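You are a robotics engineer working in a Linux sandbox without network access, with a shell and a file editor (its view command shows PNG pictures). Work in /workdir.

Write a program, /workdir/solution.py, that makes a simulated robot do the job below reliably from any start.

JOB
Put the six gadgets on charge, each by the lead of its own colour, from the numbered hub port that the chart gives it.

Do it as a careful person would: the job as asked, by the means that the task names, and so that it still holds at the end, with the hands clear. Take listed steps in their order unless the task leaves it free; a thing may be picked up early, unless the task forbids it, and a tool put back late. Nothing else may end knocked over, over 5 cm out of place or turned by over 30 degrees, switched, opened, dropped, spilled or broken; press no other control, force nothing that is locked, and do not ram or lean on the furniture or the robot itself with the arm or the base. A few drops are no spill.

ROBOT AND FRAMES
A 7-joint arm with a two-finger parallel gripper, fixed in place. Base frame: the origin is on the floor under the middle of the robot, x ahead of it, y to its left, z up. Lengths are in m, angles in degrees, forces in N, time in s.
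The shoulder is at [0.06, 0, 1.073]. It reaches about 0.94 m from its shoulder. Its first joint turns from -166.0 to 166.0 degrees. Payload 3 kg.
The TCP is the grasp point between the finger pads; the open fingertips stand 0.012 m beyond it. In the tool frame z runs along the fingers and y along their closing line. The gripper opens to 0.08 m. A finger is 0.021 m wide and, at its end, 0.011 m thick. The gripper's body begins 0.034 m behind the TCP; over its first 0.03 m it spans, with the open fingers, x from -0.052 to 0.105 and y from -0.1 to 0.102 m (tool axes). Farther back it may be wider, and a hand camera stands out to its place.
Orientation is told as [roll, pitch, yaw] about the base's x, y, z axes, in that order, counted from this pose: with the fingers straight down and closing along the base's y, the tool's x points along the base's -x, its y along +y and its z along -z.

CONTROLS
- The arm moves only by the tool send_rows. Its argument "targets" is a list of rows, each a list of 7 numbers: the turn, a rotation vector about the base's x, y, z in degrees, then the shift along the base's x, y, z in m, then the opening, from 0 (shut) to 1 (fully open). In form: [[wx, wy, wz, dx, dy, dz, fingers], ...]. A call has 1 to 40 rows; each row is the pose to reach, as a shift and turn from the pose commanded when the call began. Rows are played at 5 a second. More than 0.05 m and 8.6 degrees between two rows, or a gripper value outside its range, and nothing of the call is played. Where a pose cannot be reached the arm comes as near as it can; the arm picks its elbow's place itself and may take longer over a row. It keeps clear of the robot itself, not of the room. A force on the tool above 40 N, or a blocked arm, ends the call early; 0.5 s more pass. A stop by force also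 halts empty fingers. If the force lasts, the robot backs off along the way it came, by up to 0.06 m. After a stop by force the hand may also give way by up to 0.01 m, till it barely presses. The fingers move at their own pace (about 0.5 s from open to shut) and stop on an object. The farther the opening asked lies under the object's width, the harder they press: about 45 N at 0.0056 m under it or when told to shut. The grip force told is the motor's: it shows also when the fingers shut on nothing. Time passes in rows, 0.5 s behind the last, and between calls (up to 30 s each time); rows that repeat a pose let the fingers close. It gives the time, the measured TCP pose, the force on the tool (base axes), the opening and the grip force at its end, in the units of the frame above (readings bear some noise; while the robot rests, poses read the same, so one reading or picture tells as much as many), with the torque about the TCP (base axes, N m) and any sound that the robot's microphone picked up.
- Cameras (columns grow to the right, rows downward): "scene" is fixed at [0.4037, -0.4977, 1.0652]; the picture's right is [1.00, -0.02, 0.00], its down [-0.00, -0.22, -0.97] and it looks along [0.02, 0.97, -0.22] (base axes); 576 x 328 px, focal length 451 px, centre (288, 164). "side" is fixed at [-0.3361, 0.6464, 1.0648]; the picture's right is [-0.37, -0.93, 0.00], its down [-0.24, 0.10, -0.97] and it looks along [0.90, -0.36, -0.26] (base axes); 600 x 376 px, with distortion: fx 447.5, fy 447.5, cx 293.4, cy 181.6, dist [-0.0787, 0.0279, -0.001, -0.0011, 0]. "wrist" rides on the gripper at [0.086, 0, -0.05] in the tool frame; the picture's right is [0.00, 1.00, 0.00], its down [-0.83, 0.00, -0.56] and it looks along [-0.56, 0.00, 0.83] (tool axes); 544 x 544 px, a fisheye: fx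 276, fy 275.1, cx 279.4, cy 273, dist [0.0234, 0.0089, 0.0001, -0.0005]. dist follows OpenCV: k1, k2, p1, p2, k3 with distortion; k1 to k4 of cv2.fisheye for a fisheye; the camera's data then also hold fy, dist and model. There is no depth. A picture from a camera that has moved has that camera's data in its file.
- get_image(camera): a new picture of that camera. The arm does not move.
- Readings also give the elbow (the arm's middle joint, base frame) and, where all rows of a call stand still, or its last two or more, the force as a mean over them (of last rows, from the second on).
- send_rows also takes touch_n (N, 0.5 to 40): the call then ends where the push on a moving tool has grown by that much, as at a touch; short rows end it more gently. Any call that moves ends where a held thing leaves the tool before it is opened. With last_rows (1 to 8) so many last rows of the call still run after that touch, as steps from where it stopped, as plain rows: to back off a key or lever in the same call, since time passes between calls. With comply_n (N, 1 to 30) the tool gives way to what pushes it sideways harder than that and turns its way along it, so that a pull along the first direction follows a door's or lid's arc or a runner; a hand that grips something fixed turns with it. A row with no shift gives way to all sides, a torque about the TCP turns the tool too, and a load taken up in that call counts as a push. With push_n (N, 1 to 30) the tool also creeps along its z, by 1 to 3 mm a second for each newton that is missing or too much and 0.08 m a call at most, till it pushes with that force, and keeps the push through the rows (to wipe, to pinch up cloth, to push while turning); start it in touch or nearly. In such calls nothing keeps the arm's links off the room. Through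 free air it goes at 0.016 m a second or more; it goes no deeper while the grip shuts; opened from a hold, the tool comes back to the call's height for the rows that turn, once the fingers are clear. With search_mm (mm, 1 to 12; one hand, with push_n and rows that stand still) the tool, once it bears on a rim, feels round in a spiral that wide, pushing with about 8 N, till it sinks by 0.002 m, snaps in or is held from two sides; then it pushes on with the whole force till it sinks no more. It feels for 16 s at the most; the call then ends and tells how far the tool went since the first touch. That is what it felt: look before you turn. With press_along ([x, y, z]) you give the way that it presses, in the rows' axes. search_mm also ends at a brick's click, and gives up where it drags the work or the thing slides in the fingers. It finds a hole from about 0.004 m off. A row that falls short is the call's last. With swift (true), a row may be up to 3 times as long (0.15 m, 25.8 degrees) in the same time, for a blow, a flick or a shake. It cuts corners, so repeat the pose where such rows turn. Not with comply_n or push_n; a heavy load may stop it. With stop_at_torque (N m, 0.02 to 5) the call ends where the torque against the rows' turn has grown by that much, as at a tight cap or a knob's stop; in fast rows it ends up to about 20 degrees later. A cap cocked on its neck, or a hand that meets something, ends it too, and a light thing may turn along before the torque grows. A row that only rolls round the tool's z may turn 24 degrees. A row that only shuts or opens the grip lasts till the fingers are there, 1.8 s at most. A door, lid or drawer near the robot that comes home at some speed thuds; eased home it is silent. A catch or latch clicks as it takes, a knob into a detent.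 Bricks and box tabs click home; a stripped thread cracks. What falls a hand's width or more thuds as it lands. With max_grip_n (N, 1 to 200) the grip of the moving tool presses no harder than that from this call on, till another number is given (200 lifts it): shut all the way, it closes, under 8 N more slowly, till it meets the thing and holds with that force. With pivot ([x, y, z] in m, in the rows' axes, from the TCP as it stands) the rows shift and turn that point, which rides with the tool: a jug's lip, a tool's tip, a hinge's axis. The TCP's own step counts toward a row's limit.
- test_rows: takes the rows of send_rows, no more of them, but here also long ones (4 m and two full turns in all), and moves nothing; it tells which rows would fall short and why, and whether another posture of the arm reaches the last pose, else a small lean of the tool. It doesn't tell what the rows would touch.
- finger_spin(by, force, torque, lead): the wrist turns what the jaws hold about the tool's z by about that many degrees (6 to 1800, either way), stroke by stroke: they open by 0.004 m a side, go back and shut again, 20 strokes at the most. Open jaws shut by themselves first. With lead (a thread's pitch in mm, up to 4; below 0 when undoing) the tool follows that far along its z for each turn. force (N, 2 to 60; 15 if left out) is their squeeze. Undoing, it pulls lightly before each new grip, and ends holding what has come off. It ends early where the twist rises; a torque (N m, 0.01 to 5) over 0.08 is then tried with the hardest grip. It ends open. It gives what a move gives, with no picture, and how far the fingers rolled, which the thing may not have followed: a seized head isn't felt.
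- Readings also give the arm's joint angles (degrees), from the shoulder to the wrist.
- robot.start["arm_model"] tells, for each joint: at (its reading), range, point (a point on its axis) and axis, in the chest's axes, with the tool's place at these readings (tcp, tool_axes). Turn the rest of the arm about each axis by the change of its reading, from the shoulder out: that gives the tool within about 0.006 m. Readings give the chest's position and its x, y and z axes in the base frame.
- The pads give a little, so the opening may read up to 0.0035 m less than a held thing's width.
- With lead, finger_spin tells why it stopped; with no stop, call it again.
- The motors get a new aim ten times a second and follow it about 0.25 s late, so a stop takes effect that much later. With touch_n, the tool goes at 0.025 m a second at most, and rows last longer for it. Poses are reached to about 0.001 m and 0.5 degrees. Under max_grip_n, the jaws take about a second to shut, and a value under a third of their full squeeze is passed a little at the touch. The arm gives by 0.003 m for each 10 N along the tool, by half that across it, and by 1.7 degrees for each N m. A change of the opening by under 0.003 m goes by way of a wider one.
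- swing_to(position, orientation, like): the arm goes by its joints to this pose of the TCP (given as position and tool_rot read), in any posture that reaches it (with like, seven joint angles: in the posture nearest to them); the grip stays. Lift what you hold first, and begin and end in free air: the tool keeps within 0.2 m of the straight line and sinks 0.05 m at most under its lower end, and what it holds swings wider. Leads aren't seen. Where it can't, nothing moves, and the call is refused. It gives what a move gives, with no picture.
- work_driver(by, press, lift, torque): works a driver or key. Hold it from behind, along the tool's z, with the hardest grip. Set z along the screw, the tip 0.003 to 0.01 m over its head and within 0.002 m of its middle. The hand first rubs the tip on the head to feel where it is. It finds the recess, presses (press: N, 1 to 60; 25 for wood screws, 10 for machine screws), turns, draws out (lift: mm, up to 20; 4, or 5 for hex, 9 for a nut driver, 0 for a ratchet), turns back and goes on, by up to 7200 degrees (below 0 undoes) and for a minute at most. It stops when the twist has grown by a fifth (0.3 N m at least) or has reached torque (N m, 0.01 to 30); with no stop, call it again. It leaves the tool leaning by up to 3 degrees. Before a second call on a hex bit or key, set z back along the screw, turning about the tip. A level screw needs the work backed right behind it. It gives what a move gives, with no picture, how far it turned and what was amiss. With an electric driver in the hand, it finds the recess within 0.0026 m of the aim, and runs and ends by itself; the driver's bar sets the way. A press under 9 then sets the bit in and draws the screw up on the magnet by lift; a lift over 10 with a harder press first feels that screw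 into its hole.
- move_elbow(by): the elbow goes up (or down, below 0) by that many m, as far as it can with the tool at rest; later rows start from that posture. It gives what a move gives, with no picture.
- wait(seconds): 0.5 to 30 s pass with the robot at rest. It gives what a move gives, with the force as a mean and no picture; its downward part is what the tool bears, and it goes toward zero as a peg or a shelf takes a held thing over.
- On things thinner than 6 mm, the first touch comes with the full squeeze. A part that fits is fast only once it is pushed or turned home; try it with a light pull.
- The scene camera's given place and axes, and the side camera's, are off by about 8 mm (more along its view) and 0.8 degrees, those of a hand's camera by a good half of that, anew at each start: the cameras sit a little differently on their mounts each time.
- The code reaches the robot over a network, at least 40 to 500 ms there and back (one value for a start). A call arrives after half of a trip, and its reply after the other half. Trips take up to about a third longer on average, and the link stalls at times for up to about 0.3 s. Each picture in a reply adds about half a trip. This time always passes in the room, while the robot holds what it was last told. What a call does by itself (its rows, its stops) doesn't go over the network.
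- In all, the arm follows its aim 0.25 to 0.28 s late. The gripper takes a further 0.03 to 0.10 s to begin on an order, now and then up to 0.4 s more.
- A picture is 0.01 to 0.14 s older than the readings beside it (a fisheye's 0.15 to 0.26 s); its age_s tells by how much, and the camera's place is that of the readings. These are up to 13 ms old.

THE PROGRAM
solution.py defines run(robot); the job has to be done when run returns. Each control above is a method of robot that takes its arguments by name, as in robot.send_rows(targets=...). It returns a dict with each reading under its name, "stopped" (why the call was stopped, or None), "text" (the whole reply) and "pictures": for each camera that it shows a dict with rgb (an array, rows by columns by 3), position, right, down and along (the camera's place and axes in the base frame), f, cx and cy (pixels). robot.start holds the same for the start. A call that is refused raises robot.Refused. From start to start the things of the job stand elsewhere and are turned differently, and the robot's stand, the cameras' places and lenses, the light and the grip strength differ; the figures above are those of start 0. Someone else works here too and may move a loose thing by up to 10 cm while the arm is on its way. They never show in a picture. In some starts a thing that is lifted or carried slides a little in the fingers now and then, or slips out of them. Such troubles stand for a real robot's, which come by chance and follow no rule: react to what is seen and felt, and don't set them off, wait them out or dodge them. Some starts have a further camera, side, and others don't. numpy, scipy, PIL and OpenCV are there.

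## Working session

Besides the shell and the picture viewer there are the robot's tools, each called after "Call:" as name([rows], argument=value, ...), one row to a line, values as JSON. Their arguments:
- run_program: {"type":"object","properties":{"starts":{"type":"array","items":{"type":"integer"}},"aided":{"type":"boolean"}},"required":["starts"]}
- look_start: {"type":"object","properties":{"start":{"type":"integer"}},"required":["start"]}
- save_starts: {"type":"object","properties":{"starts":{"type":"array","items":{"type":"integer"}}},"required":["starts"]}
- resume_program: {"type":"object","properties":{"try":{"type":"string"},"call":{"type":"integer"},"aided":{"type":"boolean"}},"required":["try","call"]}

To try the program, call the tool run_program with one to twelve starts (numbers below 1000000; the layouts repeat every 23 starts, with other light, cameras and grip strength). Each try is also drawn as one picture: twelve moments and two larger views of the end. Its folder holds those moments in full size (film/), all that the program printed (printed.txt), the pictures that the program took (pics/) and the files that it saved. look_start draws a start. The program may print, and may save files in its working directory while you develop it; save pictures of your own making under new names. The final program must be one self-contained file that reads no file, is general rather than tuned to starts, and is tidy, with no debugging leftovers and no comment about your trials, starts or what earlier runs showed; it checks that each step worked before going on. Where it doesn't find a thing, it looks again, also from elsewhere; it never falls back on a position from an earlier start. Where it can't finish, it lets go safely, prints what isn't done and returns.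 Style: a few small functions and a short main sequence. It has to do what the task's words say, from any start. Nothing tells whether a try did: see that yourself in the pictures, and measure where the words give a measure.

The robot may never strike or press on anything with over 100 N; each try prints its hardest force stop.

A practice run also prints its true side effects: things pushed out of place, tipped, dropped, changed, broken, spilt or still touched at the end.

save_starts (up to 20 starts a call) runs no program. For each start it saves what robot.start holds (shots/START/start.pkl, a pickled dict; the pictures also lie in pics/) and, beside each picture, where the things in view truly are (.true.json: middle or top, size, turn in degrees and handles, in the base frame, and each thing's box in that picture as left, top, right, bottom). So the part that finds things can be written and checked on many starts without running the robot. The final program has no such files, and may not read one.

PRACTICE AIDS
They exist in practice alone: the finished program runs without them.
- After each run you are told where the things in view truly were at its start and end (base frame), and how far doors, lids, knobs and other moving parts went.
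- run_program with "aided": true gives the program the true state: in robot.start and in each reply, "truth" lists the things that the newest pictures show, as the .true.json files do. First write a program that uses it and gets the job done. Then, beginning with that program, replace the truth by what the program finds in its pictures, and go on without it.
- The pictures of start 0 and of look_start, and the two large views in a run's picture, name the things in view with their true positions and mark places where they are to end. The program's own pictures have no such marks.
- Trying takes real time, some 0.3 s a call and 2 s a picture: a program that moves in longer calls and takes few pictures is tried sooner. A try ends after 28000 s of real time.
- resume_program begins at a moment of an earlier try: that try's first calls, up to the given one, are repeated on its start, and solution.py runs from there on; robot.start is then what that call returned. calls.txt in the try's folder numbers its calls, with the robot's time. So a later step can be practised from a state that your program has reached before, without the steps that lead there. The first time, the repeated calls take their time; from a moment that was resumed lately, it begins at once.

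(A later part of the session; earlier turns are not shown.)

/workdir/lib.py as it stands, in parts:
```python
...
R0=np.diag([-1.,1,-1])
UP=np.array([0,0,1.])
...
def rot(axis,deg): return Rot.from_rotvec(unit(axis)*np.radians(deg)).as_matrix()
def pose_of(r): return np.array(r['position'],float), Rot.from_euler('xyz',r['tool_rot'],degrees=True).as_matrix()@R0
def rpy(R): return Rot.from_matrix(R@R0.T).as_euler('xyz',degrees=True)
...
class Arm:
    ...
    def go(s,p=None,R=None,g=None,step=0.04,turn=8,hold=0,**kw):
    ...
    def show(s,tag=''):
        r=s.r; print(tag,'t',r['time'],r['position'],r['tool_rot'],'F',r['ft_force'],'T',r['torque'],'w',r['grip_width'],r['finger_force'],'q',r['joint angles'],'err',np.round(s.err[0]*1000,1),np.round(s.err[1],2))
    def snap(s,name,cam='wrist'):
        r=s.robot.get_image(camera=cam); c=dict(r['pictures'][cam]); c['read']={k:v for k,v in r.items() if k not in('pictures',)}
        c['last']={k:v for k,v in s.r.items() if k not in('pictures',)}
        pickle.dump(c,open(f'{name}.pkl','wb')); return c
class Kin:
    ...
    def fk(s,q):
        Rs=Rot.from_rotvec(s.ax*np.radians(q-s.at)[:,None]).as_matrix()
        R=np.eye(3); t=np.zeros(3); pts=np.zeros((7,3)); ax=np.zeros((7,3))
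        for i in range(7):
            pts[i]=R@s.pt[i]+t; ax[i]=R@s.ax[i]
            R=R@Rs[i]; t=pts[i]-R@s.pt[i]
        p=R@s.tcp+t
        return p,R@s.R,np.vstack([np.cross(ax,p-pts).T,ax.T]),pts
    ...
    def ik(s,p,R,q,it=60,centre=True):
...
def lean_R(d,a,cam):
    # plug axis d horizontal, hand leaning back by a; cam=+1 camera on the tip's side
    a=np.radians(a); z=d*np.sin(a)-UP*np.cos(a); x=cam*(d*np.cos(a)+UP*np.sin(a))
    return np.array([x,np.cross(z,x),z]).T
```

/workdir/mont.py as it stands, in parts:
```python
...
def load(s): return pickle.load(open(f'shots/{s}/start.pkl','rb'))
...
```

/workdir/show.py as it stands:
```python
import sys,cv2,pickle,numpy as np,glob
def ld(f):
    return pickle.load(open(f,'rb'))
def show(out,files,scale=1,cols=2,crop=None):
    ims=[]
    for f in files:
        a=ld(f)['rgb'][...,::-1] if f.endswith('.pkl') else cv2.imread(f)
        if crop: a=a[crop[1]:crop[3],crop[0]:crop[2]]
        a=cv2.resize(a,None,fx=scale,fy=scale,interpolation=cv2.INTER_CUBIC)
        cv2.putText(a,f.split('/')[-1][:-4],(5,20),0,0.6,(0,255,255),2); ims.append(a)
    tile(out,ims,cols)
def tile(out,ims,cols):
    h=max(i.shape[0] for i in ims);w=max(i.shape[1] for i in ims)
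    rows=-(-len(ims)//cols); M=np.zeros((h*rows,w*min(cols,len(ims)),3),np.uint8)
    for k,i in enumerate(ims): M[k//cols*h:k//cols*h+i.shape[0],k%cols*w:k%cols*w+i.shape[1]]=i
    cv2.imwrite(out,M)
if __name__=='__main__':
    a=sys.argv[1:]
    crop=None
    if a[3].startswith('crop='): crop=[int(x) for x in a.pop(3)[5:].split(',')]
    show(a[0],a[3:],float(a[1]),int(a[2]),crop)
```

```bash
cd /workdir; cat >> lib.py <<'E'
def swing(a,p,R,q):
    a.r=a.robot.swing_to(position=[float(x) for x in p],orientation=[float(x) for x in rpy(R)],like=[float(x) for x in q])
    a.p,a.R=np.array(p,float),R; pm,Rm=pose_of(a.r)
    a.err=(pm-p,Rot.from_matrix(Rm@R.T).as_rotvec(degrees=True))
    if a.r['stopped']: print('SWING STOP',a.r['stopped'])
def near_thing(truth,name,p):
    return min([t for t in truth if t['name']==name],key=lambda t:np.linalg.norm(np.array(t['centre'])-p))
E
cat > exp.py <<'E'
np.set_printoptions(suppress=True,linewidth=200)
def run(robot):
    a=Arm(robot); K=Kin(robot.start)
    v=rot(UP,45.2)@[1,0,0];u=np.cross(v,UP);O=np.array([.5233,.428,.74])
    t=near_thing(robot.start['truth'],'hub plug',[.492,.332,.744])
    d=rot(UP,t['yaw']+90)@[1,0,0]; R=lean_R(d,45,1)
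    front=np.array(t['centre'])+0.0065*d; p=front-0.017*d; p[2]=0.74+0.016
    q,e=K.ik(p,R,[47,34,-11,127,131,34,26]); print(q,e)
    a.go(g=0.36,hold=2)
    qh,e=K.ik(p+0.15*UP,R,q,centre=False)
    t0=time.time()
    swing(a,p+0.15*UP,R,qh); a.show('swing'); print(qh, a.r['text'],time.time()-t0)
    a.go(p+0.04*UP,hold=2); a.show('pre'); a.snap('a0'); 
    a.go(p+0.005*UP,hold=2); a.show('pre');
    a.go(p-0.008*UP,step=0.001,touch_n=3); a.show('touch'); print(a.r['text'])
    a.go(a.p+0.0008*UP,hold=2); a.show('up'); a.snap('a1'); a.snap('a1s','scene')
    a.go(g=0,hold=4); a.show('grip'); a.snap('a2')
    a.go(a.p+0.08*UP,step=0.02,hold=2); a.show('lift'); a.snap('a3'); a.snap('a3s','scene');a.snap('a3d','side')
    print(near_thing(robot.get_image(camera='wrist')['truth'],'hub plug',a.p))
    Ri=lean_R(v,45,-1); pi=O-0.09*u-0.011*v+0.09*UP
    q0=np.array(a.r['joint angles'])
    qi,e=K.ik(pi,Ri,[90,51,-43,115,147,25,-117]); print(qi,e)
    for f in (0.25,0.5,0.75,1):
        qq=q0+(qi-q0)*f; pp,RR,_,_=K.fk(qq); print(pp)
        swing(a,pp,RR,qq); a.show('roll'); a.snap(f'b{int(f*4)}s','scene')
    a.go(pi,Ri,hold=2); a.show('at'); a.snap('c0'); c=a.snap('c0d','side')
    print(near_thing(c['read']['truth'],'hub plug',a.p))
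E
cat lib.py exp.py > solution.py
```

```text
(no output)
```

Call:
run_program(starts=[0], aided=true)

```text
start 0: the program ran to its end; ended at 37 s after 27 calls; force stops 0; side effects: charge red usb is still touched; charge red is still touched; picture: runs/004_start0/film.png
truly, at the start (base frame, m): charging lead middle [0.45, 0.244, 0.742]; hub plug middle [0.492, 0.332, 0.744], turned -23.0 degrees; gadget plug middle [0.54, 0.311, 0.744], turned -23.0 degrees; charging lead middle [0.146, 0.497, 0.742]; hub plug middle [0.232, 0.563, 0.744], turned -67.0 degrees; gadget plug middle [0.252, 0.515, 0.744], turned -67.0 degrees; charging lead middle [0.534, 0.105, 0.742]; hub plug middle [0.624, 0.165, 0.744], turned -70.0 degrees; gadget plug middle [0.641, 0.116, 0.744], turned -70.0 degrees; charging lead middle [0.248, 0.389, 0.742]; hub plug middle [0.333, 0.456, 0.744], turned -66.0 degrees; gadget plug middle [0.354, 0.408, 0.744], turned -66.0 degrees; charging lead middle [0.357, 0.349, 0.742]; hub plug middle [0.423, 0.435, 0.744], turned -52.0 degrees; gadget plug middle [0.455, 0.394, 0.744], turned -52.0 degrees; charging lead middle [0.451, 0.166, 0.742]
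truly, at the end (base frame, m): charging lead middle [0.525, 0.412, 0.859]; hub plug middle [0.459, 0.491, 0.818], turned 136.0 degrees; gadget plug middle [0.56, 0.325, 0.752], turned -11.0 degrees; charging lead middle [0.146, 0.497, 0.742]; hub plug middle [0.232, 0.563, 0.744], turned -67.0 degrees; gadget plug middle [0.252, 0.515, 0.744], turned -67.0 degrees; charging lead middle [0.534, 0.105, 0.742]; hub plug middle [0.624, 0.165, 0.744], turned -70.0 degrees; gadget plug middle [0.641, 0.116, 0.744], turned -70.0 degrees; charging lead middle [0.248, 0.389, 0.742]; hub plug middle [0.333, 0.456, 0.744], turned -66.0 degrees; gadget plug middle [0.354, 0.408, 0.744], turned -66.0 degrees; charging lead middle [0.357, 0.349, 0.742]; hub plug middle [0.423, 0.435, 0.744], turned -52.0 degrees; gadget plug middle [0.455, 0.394, 0.744], turned -51.0 degrees; charging lead middle [0.452, 0.166, 0.742]
 [43.5, 32.6, -8.4, 129.0, 130.8, 33.2, 24.6]
elbow: [0.2422, 0.1564, 1.2956]
joints allow a turn about the tool's z of: [160.0, -290.0]
chest position: [-0.0001, 0.0001, 1.0731]
chest axes: [[1.0, 0.0, 0.0], [0.0, 1.0, 0.0], [0.0, 0.0, 1.0]]
stopped in row 8: the force on the tool changed by as much as was asked; the commanded pose now lies on the row's line, as far along as the tool got
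up t 13.9 [0.4878, 0.3219, 0.7559] [0.0, 44.9, -112.9] F [0.0, 0.2, 1.1] T [0.02, -0.02, -0.01] w 0.0285 0.0 q [43.5, 32.6, -8.4, 129.0, 130.8, 33.2, 24.6] err [ 0.1  0.1 -0.8] [0. 0. 0.]
grip t 17.4 [0.4877, 0.3219, 0.7569] [0.0, 44.9, -112.9] F [-0.4, 0.1, -0.6] T [0.0, 0.05, 0.01] w 0.0146 45.0 q [43.5, 32.4, -8.3, 129.1, 130.7, 33.1, 24.6] err [0.  0.1 0.2] [0. 0. 0.]
lift t 20.3 [0.4888, 0.3228, 0.8369] [0.0, 44.9, -112.9] F [0.5, -0.3, -0.3] T [0.02, -0.01, 0.0] w 0.0146 45.1 q [42.7, 20.1, -6.6, 133.7, 121.5, 26.9, 34.5] err [1.1 1.  0.2] [0. 0. 0.]
{'name': 'hub plug', 'centre': [0.493, 0.333, 0.825], 'size': [0.016, 0.008, 0.033], 'yaw': -22.0, 'tilt': 90, 'foot_top_z': [0.82, 0.829]}
[111.29546966  54.13110263 -54.57893911 116.98916932 139.86297601  20.82263391 -95.36174488] 5.009266283062596e-16
[0.47580957 0.34400421 0.79285029]
roll t 25.1 [0.4756, 0.3446, 0.7925] [26.3, 30.0, -70.4] F [-0.3, 0.1, 0.3] T [-0.02, -0.01, -0.01] w 0.0146 45.1 q [57.5, 28.4, -16.3, 129.3, 126.0, 24.6, 1.5] err [-0.2  0.6 -0.4] [ 0.03  0.16 -0.1 ]
[0.47102877 0.36898048 0.77217207]
roll t 27.7 [0.4708, 0.3689, 0.7722] [35.4, 3.7, -38.0] F [-0.5, -0.3, -0.4] T [0.02, -0.04, -0.01] w 0.0146 45.4 q [75.2, 36.5, -28.7, 125.0, 131.1, 22.5, -31.7] err [-0.2 -0.1  0. ] [-0.3  -0.09 -0.17]
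[0.46925988 0.41198984 0.78328659]
roll t 30.3 [0.4691, 0.4123, 0.783] [29.5, -24.7, -4.7] F [0.0, -0.2, -0.8] T [-0.03, -0.01, 0.0] w 0.0146 45.1 q [93.4, 45.2, -41.8, 121.0, 136.0, 21.8, -64.1] err [-0.2  0.3 -0.3] [ 0.09 -0.17  0.07]
[0.45168766 0.4836118  0.83      ]
roll t 32.9 [0.4516, 0.484, 0.8297] [-0.1, -45.1, 45.3] F [0.3, -0.4, -0.3] T [0.0, 0.01, 0.0] w 0.0146 45.0 q [112.2, 55.1, -55.4, 117.2, 139.7, 21.5, -94.2] err [-0.1  0.4 -0.3] [ 0.02 -0.12  0.03]
at t 35.1 [0.4515, 0.4837, 0.8295] [0.0, -45.1, 45.2] F [-0.9, 0.6, 0.5] T [-0.01, -0.01, -0.02] w 0.0146 44.9 q [112.1, 55.1, -55.4, 117.2, 139.7, 21.5, -94.1] err [-0.2  0.1 -0.5] [ 0.07 -0.07  0.  ]
{'name': 'hub plug', 'centre': [0.459, 0.491, 0.818], 'size': [0.016, 0.008, 0.033], 'yaw': 136.0, 'tilt': 6, 'foot_top_z': [0.801, 0.835]}
```

```bash
cd /workdir; R=runs/004_start0; head -30 $R/printed.txt; python3 show.py v/a.png 1.1 3 $R/a1s.pkl $R/a3s.pkl $R/a3d.pkl $R/b1s.pkl $R/b2s.pkl $R/b3s.pkl $R/b4s.pkl $R/c0d.pkl; python3 show.py v/b.png 1.1 3 $R/a0.pkl $R/a1.pkl $R/a2.pkl $R/a3.pkl $R/c0.pkl
```

```text
[ 44.27525989  32.65461527  -9.1345481  129.04390325 130.97619399  33.56947669  24.78484448] 6.432103816334026e-16
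swing t 5.6 [0.4882, 0.3222, 0.9061] [0.0, 44.9, -113.0] F [0.4, 0.2, 0.1] T [-0.02, 0.0, 0.03] w 0.0285 0.2 q [42.3, 9.6, -4.9, 137.2, 109.7, 22.4, 47.6] err [ 0.3 -0.1  0.1] [-0.09  0.04 -0.  ]
[ 44.17488097   9.65835289  -6.80379394 137.25515623 110.05418794  22.70725178  47.3851914 ] time: 5.6
position: [0.4882, 0.3222, 0.9061]
tool_rot: [0.0, 44.9, -113.0]
ft_force: [0.4, 0.2, 0.1]
torque: [-0.02, 0.0, 0.03]
grip_width: 0.0285
finger_force: 0.2
joint angles: [42.3, 9.6, -4.9, 137.2, 109.7, 22.4, 47.6]
elbow: [0.1633, 0.0836, 1.3677]
chest position: [-0.0001, 0.0001, 1.0731]
chest axes: [[1.0, 0.0, 0.0], [0.0, 1.0, 0.0], [0.0, 0.0, 1.0]] 2.4700961112976074
pre t 7.5 [0.4878, 0.322, 0.7958] [0.0, 44.9, -112.9] F [0.0, 0.1, 0.7] T [-0.01, -0.05, 0.0] w 0.0285 0.1 q [43.8, 26.3, -8.2, 131.6, 126.7, 30.3, 28.9] err [-0.1 -0.3 -0.2] [-0.09  0.04  0.1 ]
pre t 9.8 [0.487, 0.3213, 0.7604] [0.0, 44.9, -112.9] F [0.0, 0.3, -0.2] T [0.0, -0.06, 0.05] w 0.0285 0.1 q [43.5, 31.8, -8.4, 129.5, 130.4, 32.9, 24.9] err [-0.9 -1.  -0.6] [-0.09  0.04  0.1 ]
STOP stopped in row 8: the force on the tool changed by as much as was asked; the commanded pose now lies on the row's line, as far along as the tool got
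touch t 12.4 [0.4877, 0.3218, 0.7559] [0.0, 44.9, -112.9] F [-0.6, -0.6, 0.7] T [-0.01, 0.01, -0.05] w 0.0285 0.0 q [43.5, 32.6, -8.4, 129.0, 130.8, 33.2, 24.6] err [-0.2 -0.5  7.9] [-0.09  0.04  0.1 ]
time: 12.4
position: [0.4877, 0.3218, 0.7559]
tool_rot: [0.0, 44.9, -112.9]
ft_force: [-0.6, -0.6, 0.7]
torque: [-0.01, 0.01, -0.05]
grip_width: 0.0285
finger_force: 0.0
joint angles: [43.5, 32.6, -8.4, 129.0, 130.8, 33.2, 24.6]
elbow: [0.2422, 0.1564, 1.2956]
joints allow a turn about the tool's z of: [160.0, -290.0]
chest position: [-0.0001, 0.0001, 1.0731]
chest axes: [[1.0, 0.0, 0.0], [0.0, 1.0, 0.0], [0.0, 0.0, 1.0]]
stopped in row 8: the force on the tool changed by as much as was asked; the commanded pose now lies on the row's line, as far along as the tool got
```

View /workdir/v/a.png

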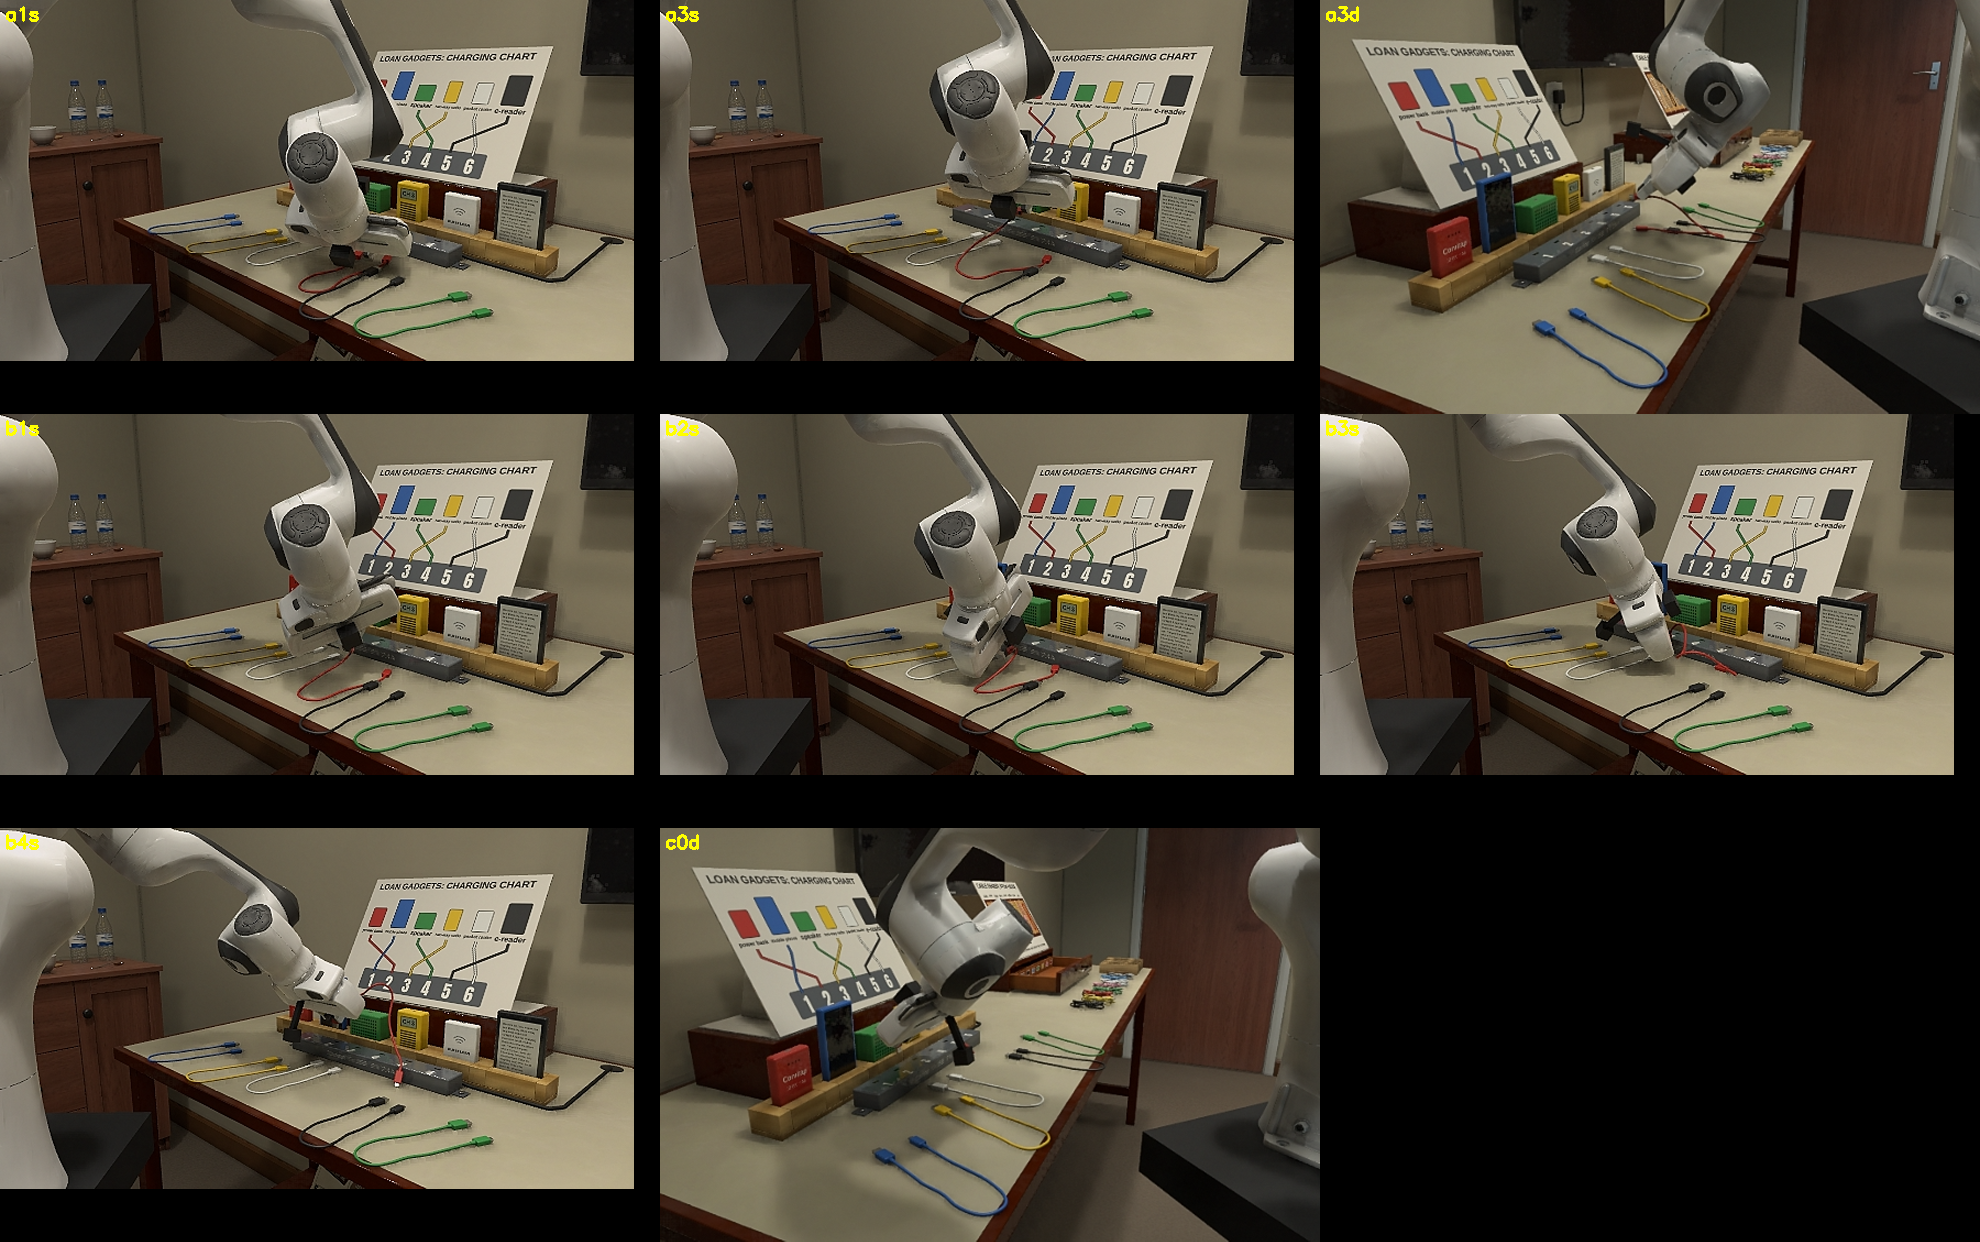

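View /workdir/v/b.png

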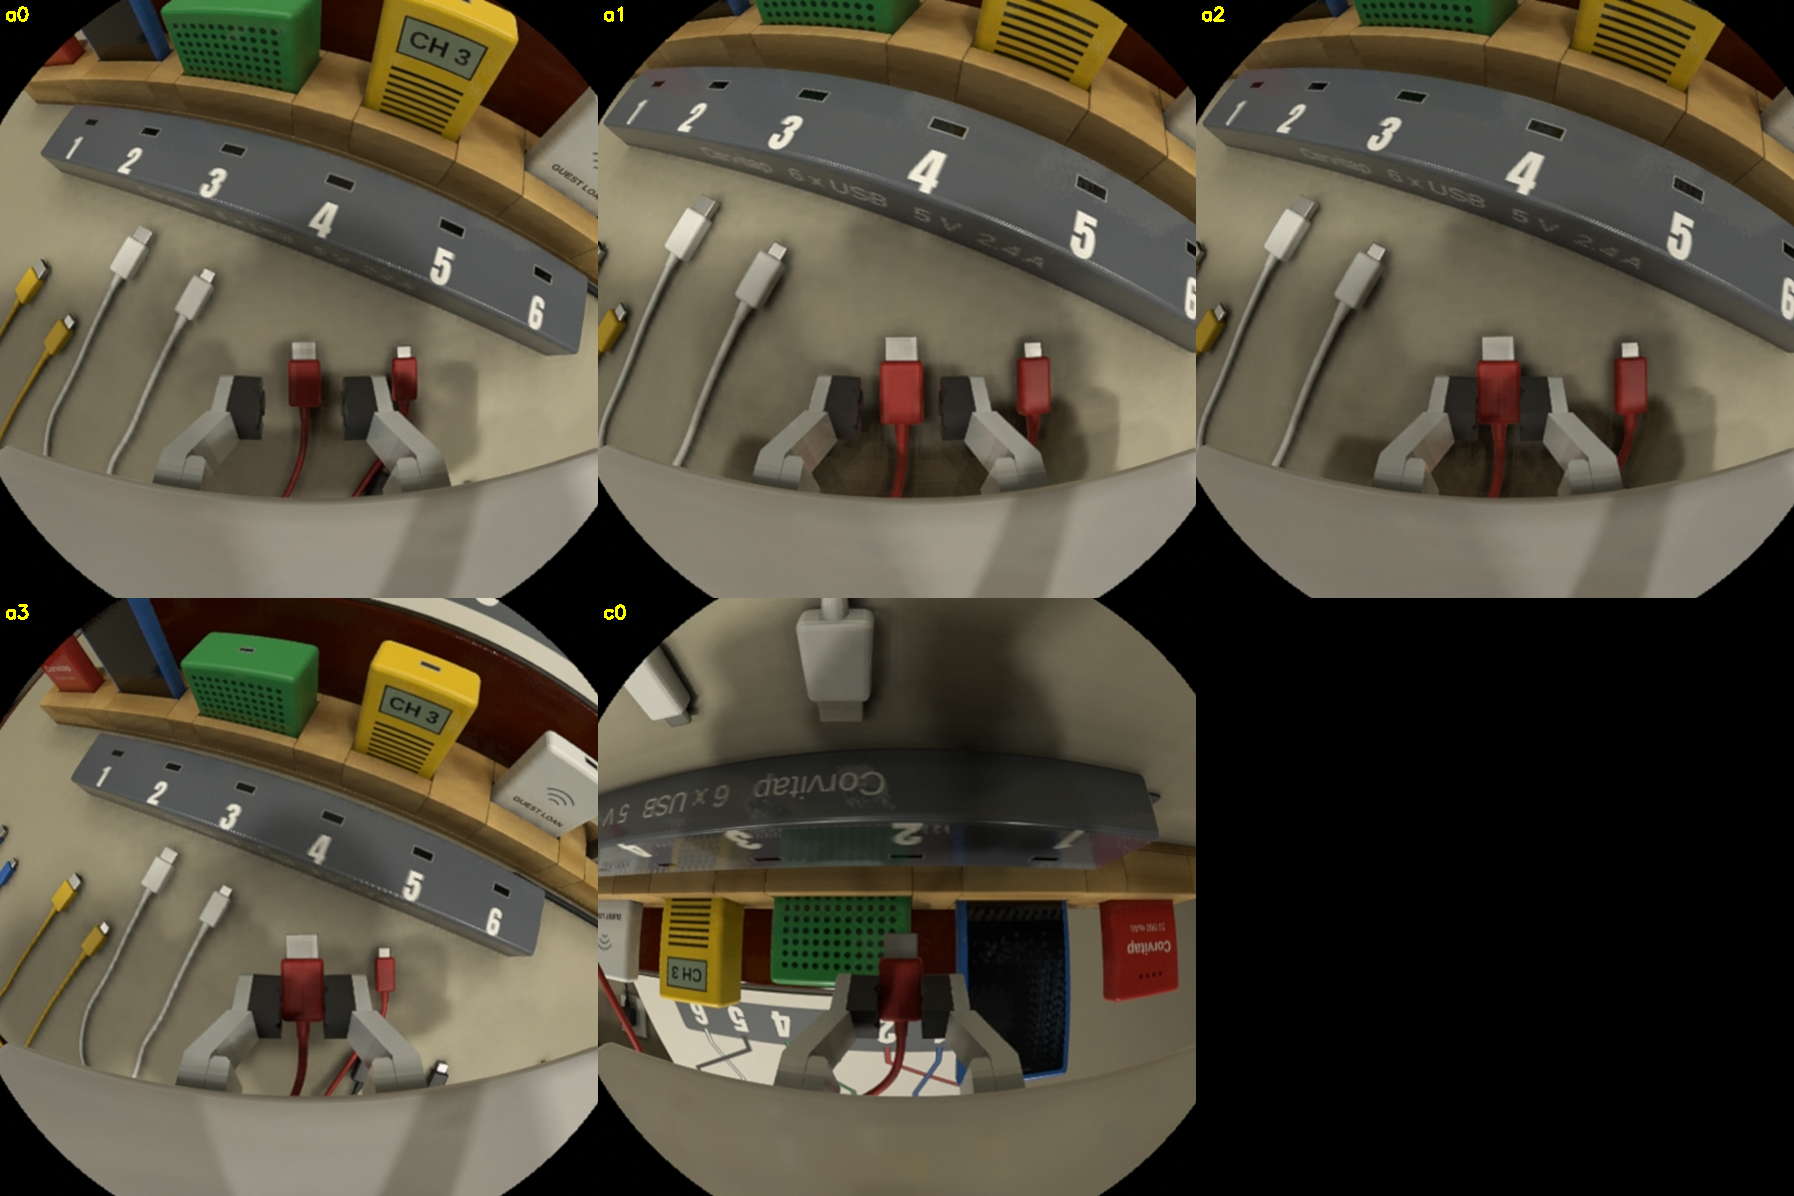

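```bash
cd /workdir; cat runs/004_start0/calls.txt | tail -5; cat > exp.py <<'E'
np.set_printoptions(suppress=True,linewidth=200)
def tr(a,name,p=None):
    t=near_thing(a.r['truth'],name,a.p if p is None else p); print('   ',t); return t
def run(robot):
    a=Arm(robot); a.g=0
    print(robot.start.keys())
    K=Kin(pickle.load(open('/workdir/shots/0/start.pkl','rb')))
    v=rot(UP,45.2)@[1,0,0];u=np.cross(v,UP);O=np.array([.5233,.428,.74])
    Ri=lean_R(v,45,-1); pi=O-0.09*u-0.011*v+0.09*UP
    a.p,a.R=pi,Ri
    a.go(pi,rot(u,6)@Ri,hold=2); a.show(); c=a.snap('d0'); print(near_thing(c['read']['truth'],'hub plug',a.p))
    a.go(pi-0.03*UP,hold=2); a.show(); c=a.snap('d1'); t=near_thing(c['read']['truth'],'hub plug',a.p); print(t)
    tgt=O-0.09*u; e=tgt-np.array(t['centre']); e[2]=0; print(e)
    a.go(a.p+e,hold=2); a.show(); c=a.snap('d2'); t=near_thing(c['read']['truth'],'hub plug',a.p); print(t)
    a.go(a.p-0.022*UP,step=0.001,touch_n=4); a.show('touch'); print(a.r['text'])
    c=a.snap('d3'); t=near_thing(c['read']['truth'],'hub plug',a.p); print(t)
    a.go(hold=3,push_n=15,search_mm=4,press_along=[0,0,-1]); a.show('search'); print(a.r['text'])
    c=a.snap('d4'); t=near_thing(c['read']['truth'],'hub plug',a.p); print(t)
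    a.snap('d4s','scene'); a.snap('d4d','side')
E
cat lib.py exp.py > solution.py
```

```text
23 32.9 s swing_to
24 33.3 s get_image
25 35.1 s send_rows
26 35.6 s get_image
27 36.3 s get_image
```

Call:
resume_program(try="runs/004_start0", call=25, aided=true)

```text
start 0: the program ran to its end; ended at 52 s after 12 calls; force stops 0; side effects: charge red usb is still touched; charge yellow usb c is still touched; picture: runs/005_start0/film.png
truly, at the start (base frame, m): charging lead middle [0.45, 0.244, 0.742]; hub plug middle [0.492, 0.332, 0.744], turned -23.0 degrees; gadget plug middle [0.54, 0.311, 0.744], turned -23.0 degrees; charging lead middle [0.146, 0.497, 0.742]; hub plug middle [0.232, 0.563, 0.744], turned -67.0 degrees; gadget plug middle [0.252, 0.515, 0.744], turned -67.0 degrees; charging lead middle [0.534, 0.105, 0.742]; hub plug middle [0.624, 0.165, 0.744], turned -70.0 degrees; gadget plug middle [0.641, 0.116, 0.744], turned -70.0 degrees; charging lead middle [0.248, 0.389, 0.742]; hub plug middle [0.333, 0.456, 0.744], turned -66.0 degrees; gadget plug middle [0.354, 0.408, 0.744], turned -66.0 degrees; charging lead middle [0.357, 0.349, 0.742]; hub plug middle [0.423, 0.435, 0.744], turned -52.0 degrees; gadget plug middle [0.455, 0.394, 0.744], turned -52.0 degrees; charging lead middle [0.451, 0.166, 0.742]
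truly, at the end (base frame, m): charging lead middle [0.505, 0.425, 0.828]; hub plug middle [0.46, 0.495, 0.779], turned 135.0 degrees; gadget plug middle [0.542, 0.338, 0.748], turned 112.0 degrees; charging lead middle [0.146, 0.497, 0.742]; hub plug middle [0.232, 0.563, 0.744], turned -67.0 degrees; gadget plug middle [0.252, 0.515, 0.744], turned -67.0 degrees; charging lead middle [0.534, 0.105, 0.742]; hub plug middle [0.624, 0.165, 0.744], turned -70.0 degrees; gadget plug middle [0.641, 0.116, 0.744], turned -70.0 degrees; charging lead middle [0.248, 0.389, 0.742]; hub plug middle [0.333, 0.456, 0.744], turned -66.0 degrees; gadget plug middle [0.353, 0.408, 0.744], turned -66.0 degrees; charging lead middle [0.357, 0.349, 0.742]; hub plug middle [0.423, 0.435, 0.744], turned -52.0 degrees; gadget plug middle [0.455, 0.394, 0.744], turned -52.0 degrees; charging lead middle [0.452, 0.165, 0.742]
8003] [0.0, -50.9, 45.0] F [-0.1, -0.5, -0.6] T [-0.05, 0.0, 0.0] w 0.0145 45.1 q [115.2, 63.6, -57.4, 117.3, 156.3, 26.7, -101.6] err [ 0.1 -0.   0.3] [-0.07  0.07 -0.2 ]
{'name': 'hub plug', 'centre': [0.459, 0.491, 0.791], 'size': [0.016, 0.008, 0.033], 'yaw': 135.0, 'tilt': 1, 'foot_top_z': [0.774, 0.808]}
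STOP stopped in row 7: the force on the tool changed by as much as was asked; the commanded pose now lies on the row's line, as far along as the tool got
touch t 43.5 [0.4504, 0.4827, 0.7963] [0.0, -50.9, 45.0] F [0.5, -0.3, 0.1] T [0.02, 0.0, 0.01] w 0.0145 44.6 q [115.0, 64.3, -57.1, 117.1, 156.9, 26.9, -101.7] err [ 0.3 -0.3 18.3] [-0.07  0.07 -0.2 ]
time: 43.5
position: [0.4504, 0.4827, 0.7963]
tool_rot: [0.0, -50.9, 45.0]
ft_force: [0.5, -0.3, 0.1]
torque: [0.02, 0.0, 0.01]
grip_width: 0.0145
finger_force: 44.6
joint angles: [115.0, 64.3, -57.1, 117.1, 156.9, 26.9, -101.7]
elbow: [-0.0055, 0.3038, 1.1702]
joints allow a turn about the tool's z of: [240.0, -140.0]
chest position: [-0.0001, 0.0001, 1.0731]
chest axes: [[1.0, 0.0, 0.0], [0.0, 1.0, 0.0], [0.0, 0.0, 1.0]]
stopped in row 7: the force on the tool changed by as much as was asked; the commanded pose now lies on the row's line, as far along as the tool got
{'name': 'hub plug', 'centre': [0.459, 0.491, 0.787], 'size': [0.016, 0.008, 0.033], 'yaw': 135.0, 'tilt': 1, 'foot_top_z': [0.77, 0.803]}
STOP stopped in row 4: it sank and bears again, or is held from two sides; the commanded pose is now the measured one
search t 50.3 [0.4512, 0.4861, 0.7884] [0.5, -50.4, 44.8] F [1.7, 0.3, -2.4] T [-0.23, 0.24, 0.07] w 0.0145 45.3 q [114.2, 65.0, -56.3, 116.0, 156.5, 27.1, -100.9] err [ 0.8  3.4 -7.9] [-0.13  0.58  0.19]
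time: 50.3
position: [0.4512, 0.4861, 0.7884]
tool_rot: [0.5, -50.4, 44.8]
ft_force: [1.7, 0.3, -2.4]
mean force: [-0.33, -0.57, 7.9]
torque: [-0.23, 0.24, 0.07]
grip_width: 0.0145
finger_force: 45.3
joint angles: [114.2, 65.0, -56.3, 116.0, 156.5, 27.1, -100.9]
elbow: [-0.0028, 0.3068, 1.165]
joints allow a turn about the tool's z of: [240.0, -140.0]
the tool went since the first touch: [0.0007, 0.0034, -0.0074]
chest position: [-0.0001, 0.0002, 1.0731]
chest axes: [[1.0, 0.0, 0.0], [0.0, 1.0, -0.0001], [0.0, 0.0001, 1.0]]
heard: snap
stopped in row 4: it sank and bears again, or is held from two sides; the commanded pose is now the measured one
{'name': 'hub plug', 'centre': [0.46, 0.495, 0.779], 'size': [0.016, 0.008, 0.033], 'yaw': 135.0, 'tilt': 1, 'foot_top_z': [0.762, 0.795]}
```

```bash
cd /workdir; R=runs/005_start0; head -12 $R/printed.txt | cut -c1-300; python3 show.py v/a.png 1.6 2 $R/d3.pkl $R/d4.pkl $R/d4s.pkl $R/d4d.pkl
```

```text
dict_keys(['stopped', 'text', 'time', 'position', 'tool_rot', 'ft_force', 'mean force', 'torque', 'grip_width', 'finger_force', 'joint angles', 'elbow', "joints allow a turn about the tool's z of", 'chest position', 'chest axes', 'truth', 'pictures', 'arm_model'])
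 t 36.0 [0.4518, 0.4838, 0.8299] [0.0, -50.9, 45.0] F [1.2, -0.2, -0.7] T [0.03, 0.01, 0.0] w 0.0145 45.4 q [116.3, 60.0, -59.3, 118.7, 152.1, 25.5, -100.1] err [ 0.1  0.2 -0.1] [-0.07  0.07 -0.2 ]
{'name': 'hub plug', 'centre': [0.46, 0.492, 0.82], 'size': [0.016, 0.008, 0.033], 'yaw': 135.0, 'tilt': 1, 'foot_top_z': [0.804, 0.837]}
 t 38.2 [0.4522, 0.4838, 0.8003] [0.0, -50.9, 45.0] F [0.6, -0.4, -0.8] T [-0.02, 0.0, 0.01] w 0.0145 44.9 q [114.8, 63.7, -57.3, 117.0, 156.1, 26.7, -101.5] err [0.5 0.2 0.3] [-0.07  0.07 -0.2 ]
{'name': 'hub plug', 'centre': [0.461, 0.492, 0.791], 'size': [0.016, 0.008, 0.033], 'yaw': 135.0, 'tilt': 1, 'foot_top_z': [0.774, 0.808]}
[-0.00156137 -0.00058292  0.        ]
 t 40.4 [0.4502, 0.483, 0.8003] [0.0, -50.9, 45.0] F [-0.1, -0.5, -0.6] T [-0.05, 0.0, 0.0] w 0.0145 45.1 q [115.2, 63.6, -57.4, 117.3, 156.3, 26.7, -101.6] err [ 0.1 -0.   0.3] [-0.07  0.07 -0.2 ]
{'name': 'hub plug', 'centre': [0.459, 0.491, 0.791], 'size': [0.016, 0.008, 0.033], 'yaw': 135.0, 'tilt': 1, 'foot_top_z': [0.774, 0.808]}
STOP stopped in row 7: the force on the tool changed by as much as was asked; the commanded pose now lies on the row's line, as far along as the tool got
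touch t 43.5 [0.4504, 0.4827, 0.7963] [0.0, -50.9, 45.0] F [0.5, -0.3, 0.1] T [0.02, 0.0, 0.01] w 0.0145 44.6 q [115.0, 64.3, -57.1, 117.1, 156.9, 26.9, -101.7] err [ 0.3 -0.3 18.3] [-0.07  0.07 -0.2 ]
time: 43.5
position: [0.4504, 0.4827, 0.7963]
```

View /workdir/v/a.png

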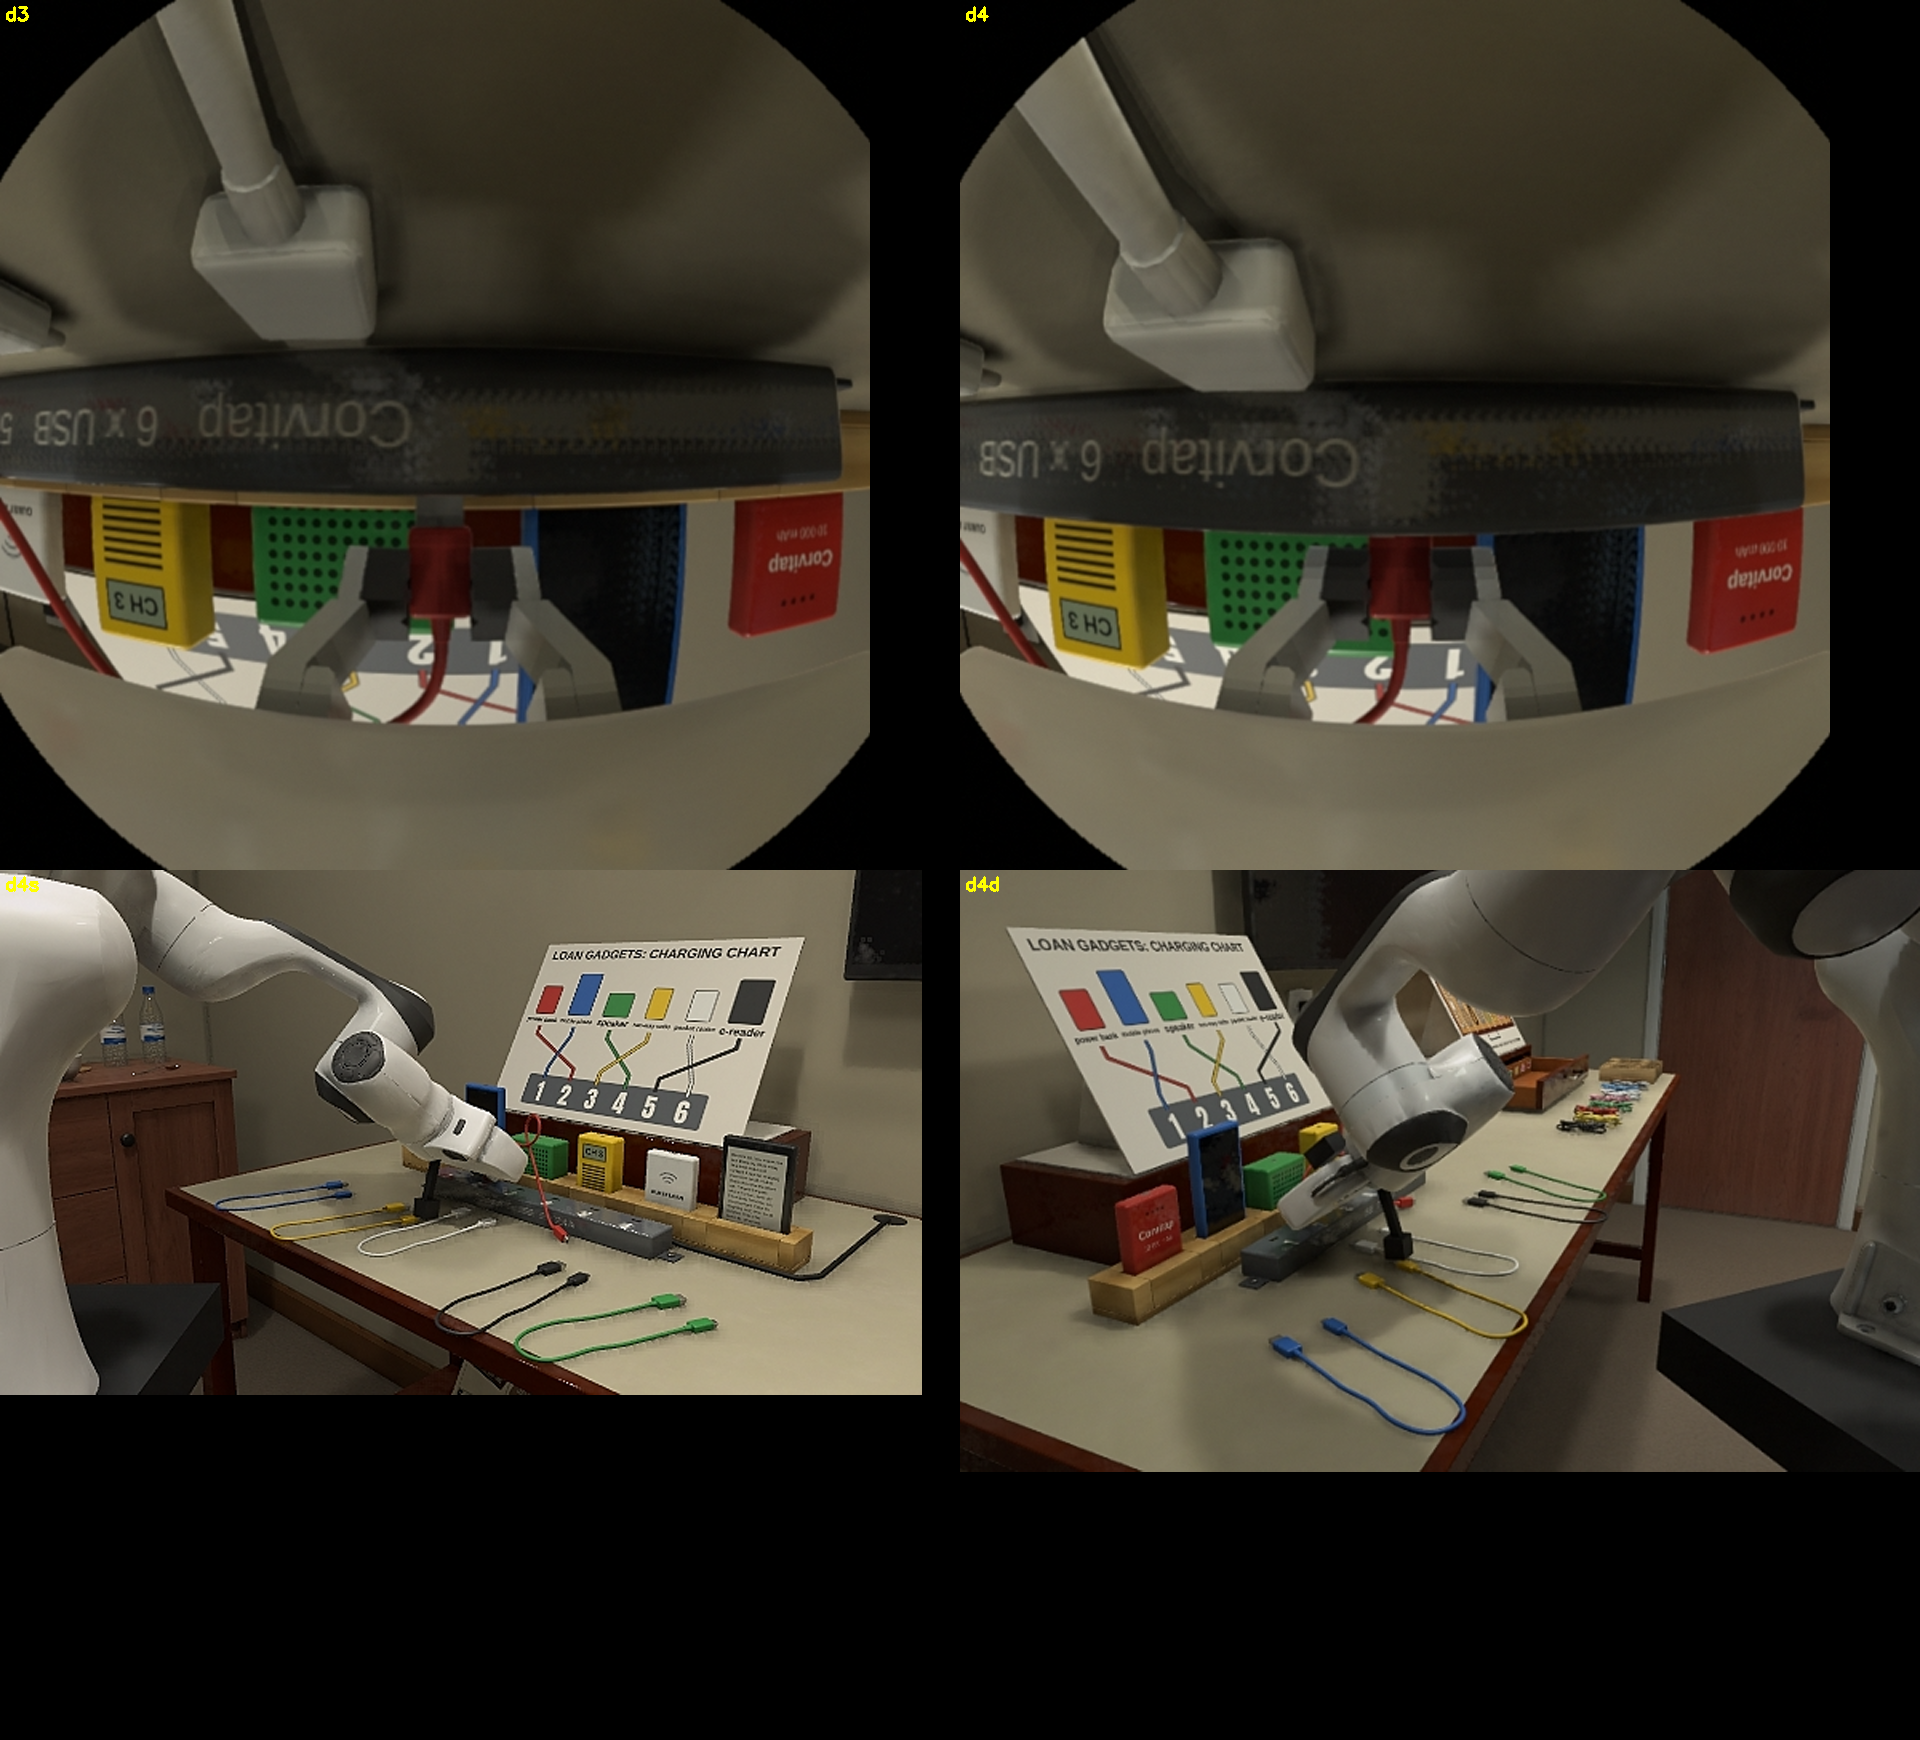

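View /workdir/runs/005_start0/film.png

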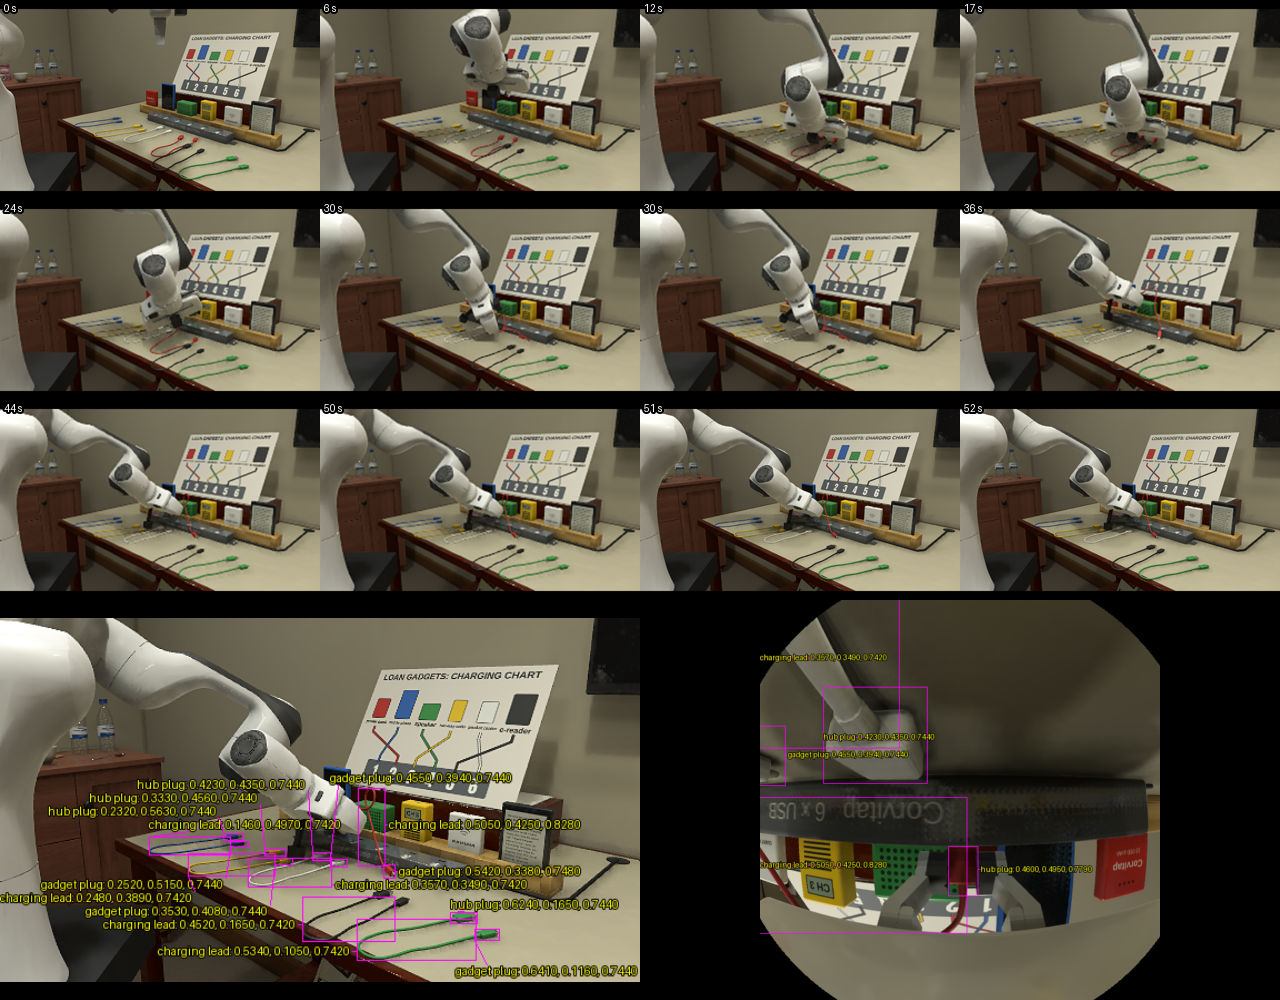

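```bash
cd /workdir; cat runs/005_start0/calls.txt | tail -8; cat > exp.py <<'E'
np.set_printoptions(suppress=True,linewidth=200)
def tr(a,c,name,p=None):
    t=near_thing(c['read']['truth'],name,a.p if p is None else p); print('   ',t); return t
def run(robot):
    a=Arm(robot); a.g=0
    K=Kin(robot.start)
    v=rot(UP,45.2)@[1,0,0];u=np.cross(v,UP);O=np.array([.5233,.428,.74])
    p0=a.p.copy()
    for i in range(4):
        a.go(a.p+0.0005*UP,hold=3); print(a.r['position'],a.r['mean force'],a.r.get('heard'))
    c=a.snap('e0'); tr(a,c,'hub plug')
    a.go(g=0.4,hold=4); a.show('open'); c=a.snap('e1'); tr(a,c,'hub plug')
    a.go(a.p-0.06*a.R[:,2]+0.01*UP,step=0.02,hold=2); a.show('back'); c=a.snap('e2'); tr(a,c,'hub plug'); tr(a,c,'gadget plug',[.54,.34,.75]); a.snap('e2s','scene')
    a.go(a.p-0.06*v+0.1*UP,hold=2)
    R=rot(UP,45.2)@R0; p=O-0.1*v+0.3*UP
    q,e=K.ik(p,R,[40,0,0,126,0,56,0]); swing(a,p,R,q); a.show()
    c=a.snap('e3'); a.snap('e3s','scene'); a.snap('e3d','side')
    for t in c['read']['truth'][:3]: print(t)
    robot.wait(seconds=20)
    c=a.snap('e4s','scene')
    for t in c['read']['truth'][:3]: print(t)
E
cat lib.py exp.py > solution.py
```

```text
30 40.4 s send_rows
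31 40.9 s get_image
32 43.5 s send_rows
33 43.9 s get_image
34 50.3 s send_rows
35 50.7 s get_image
36 51.4 s get_image
37 52.0 s get_image
```

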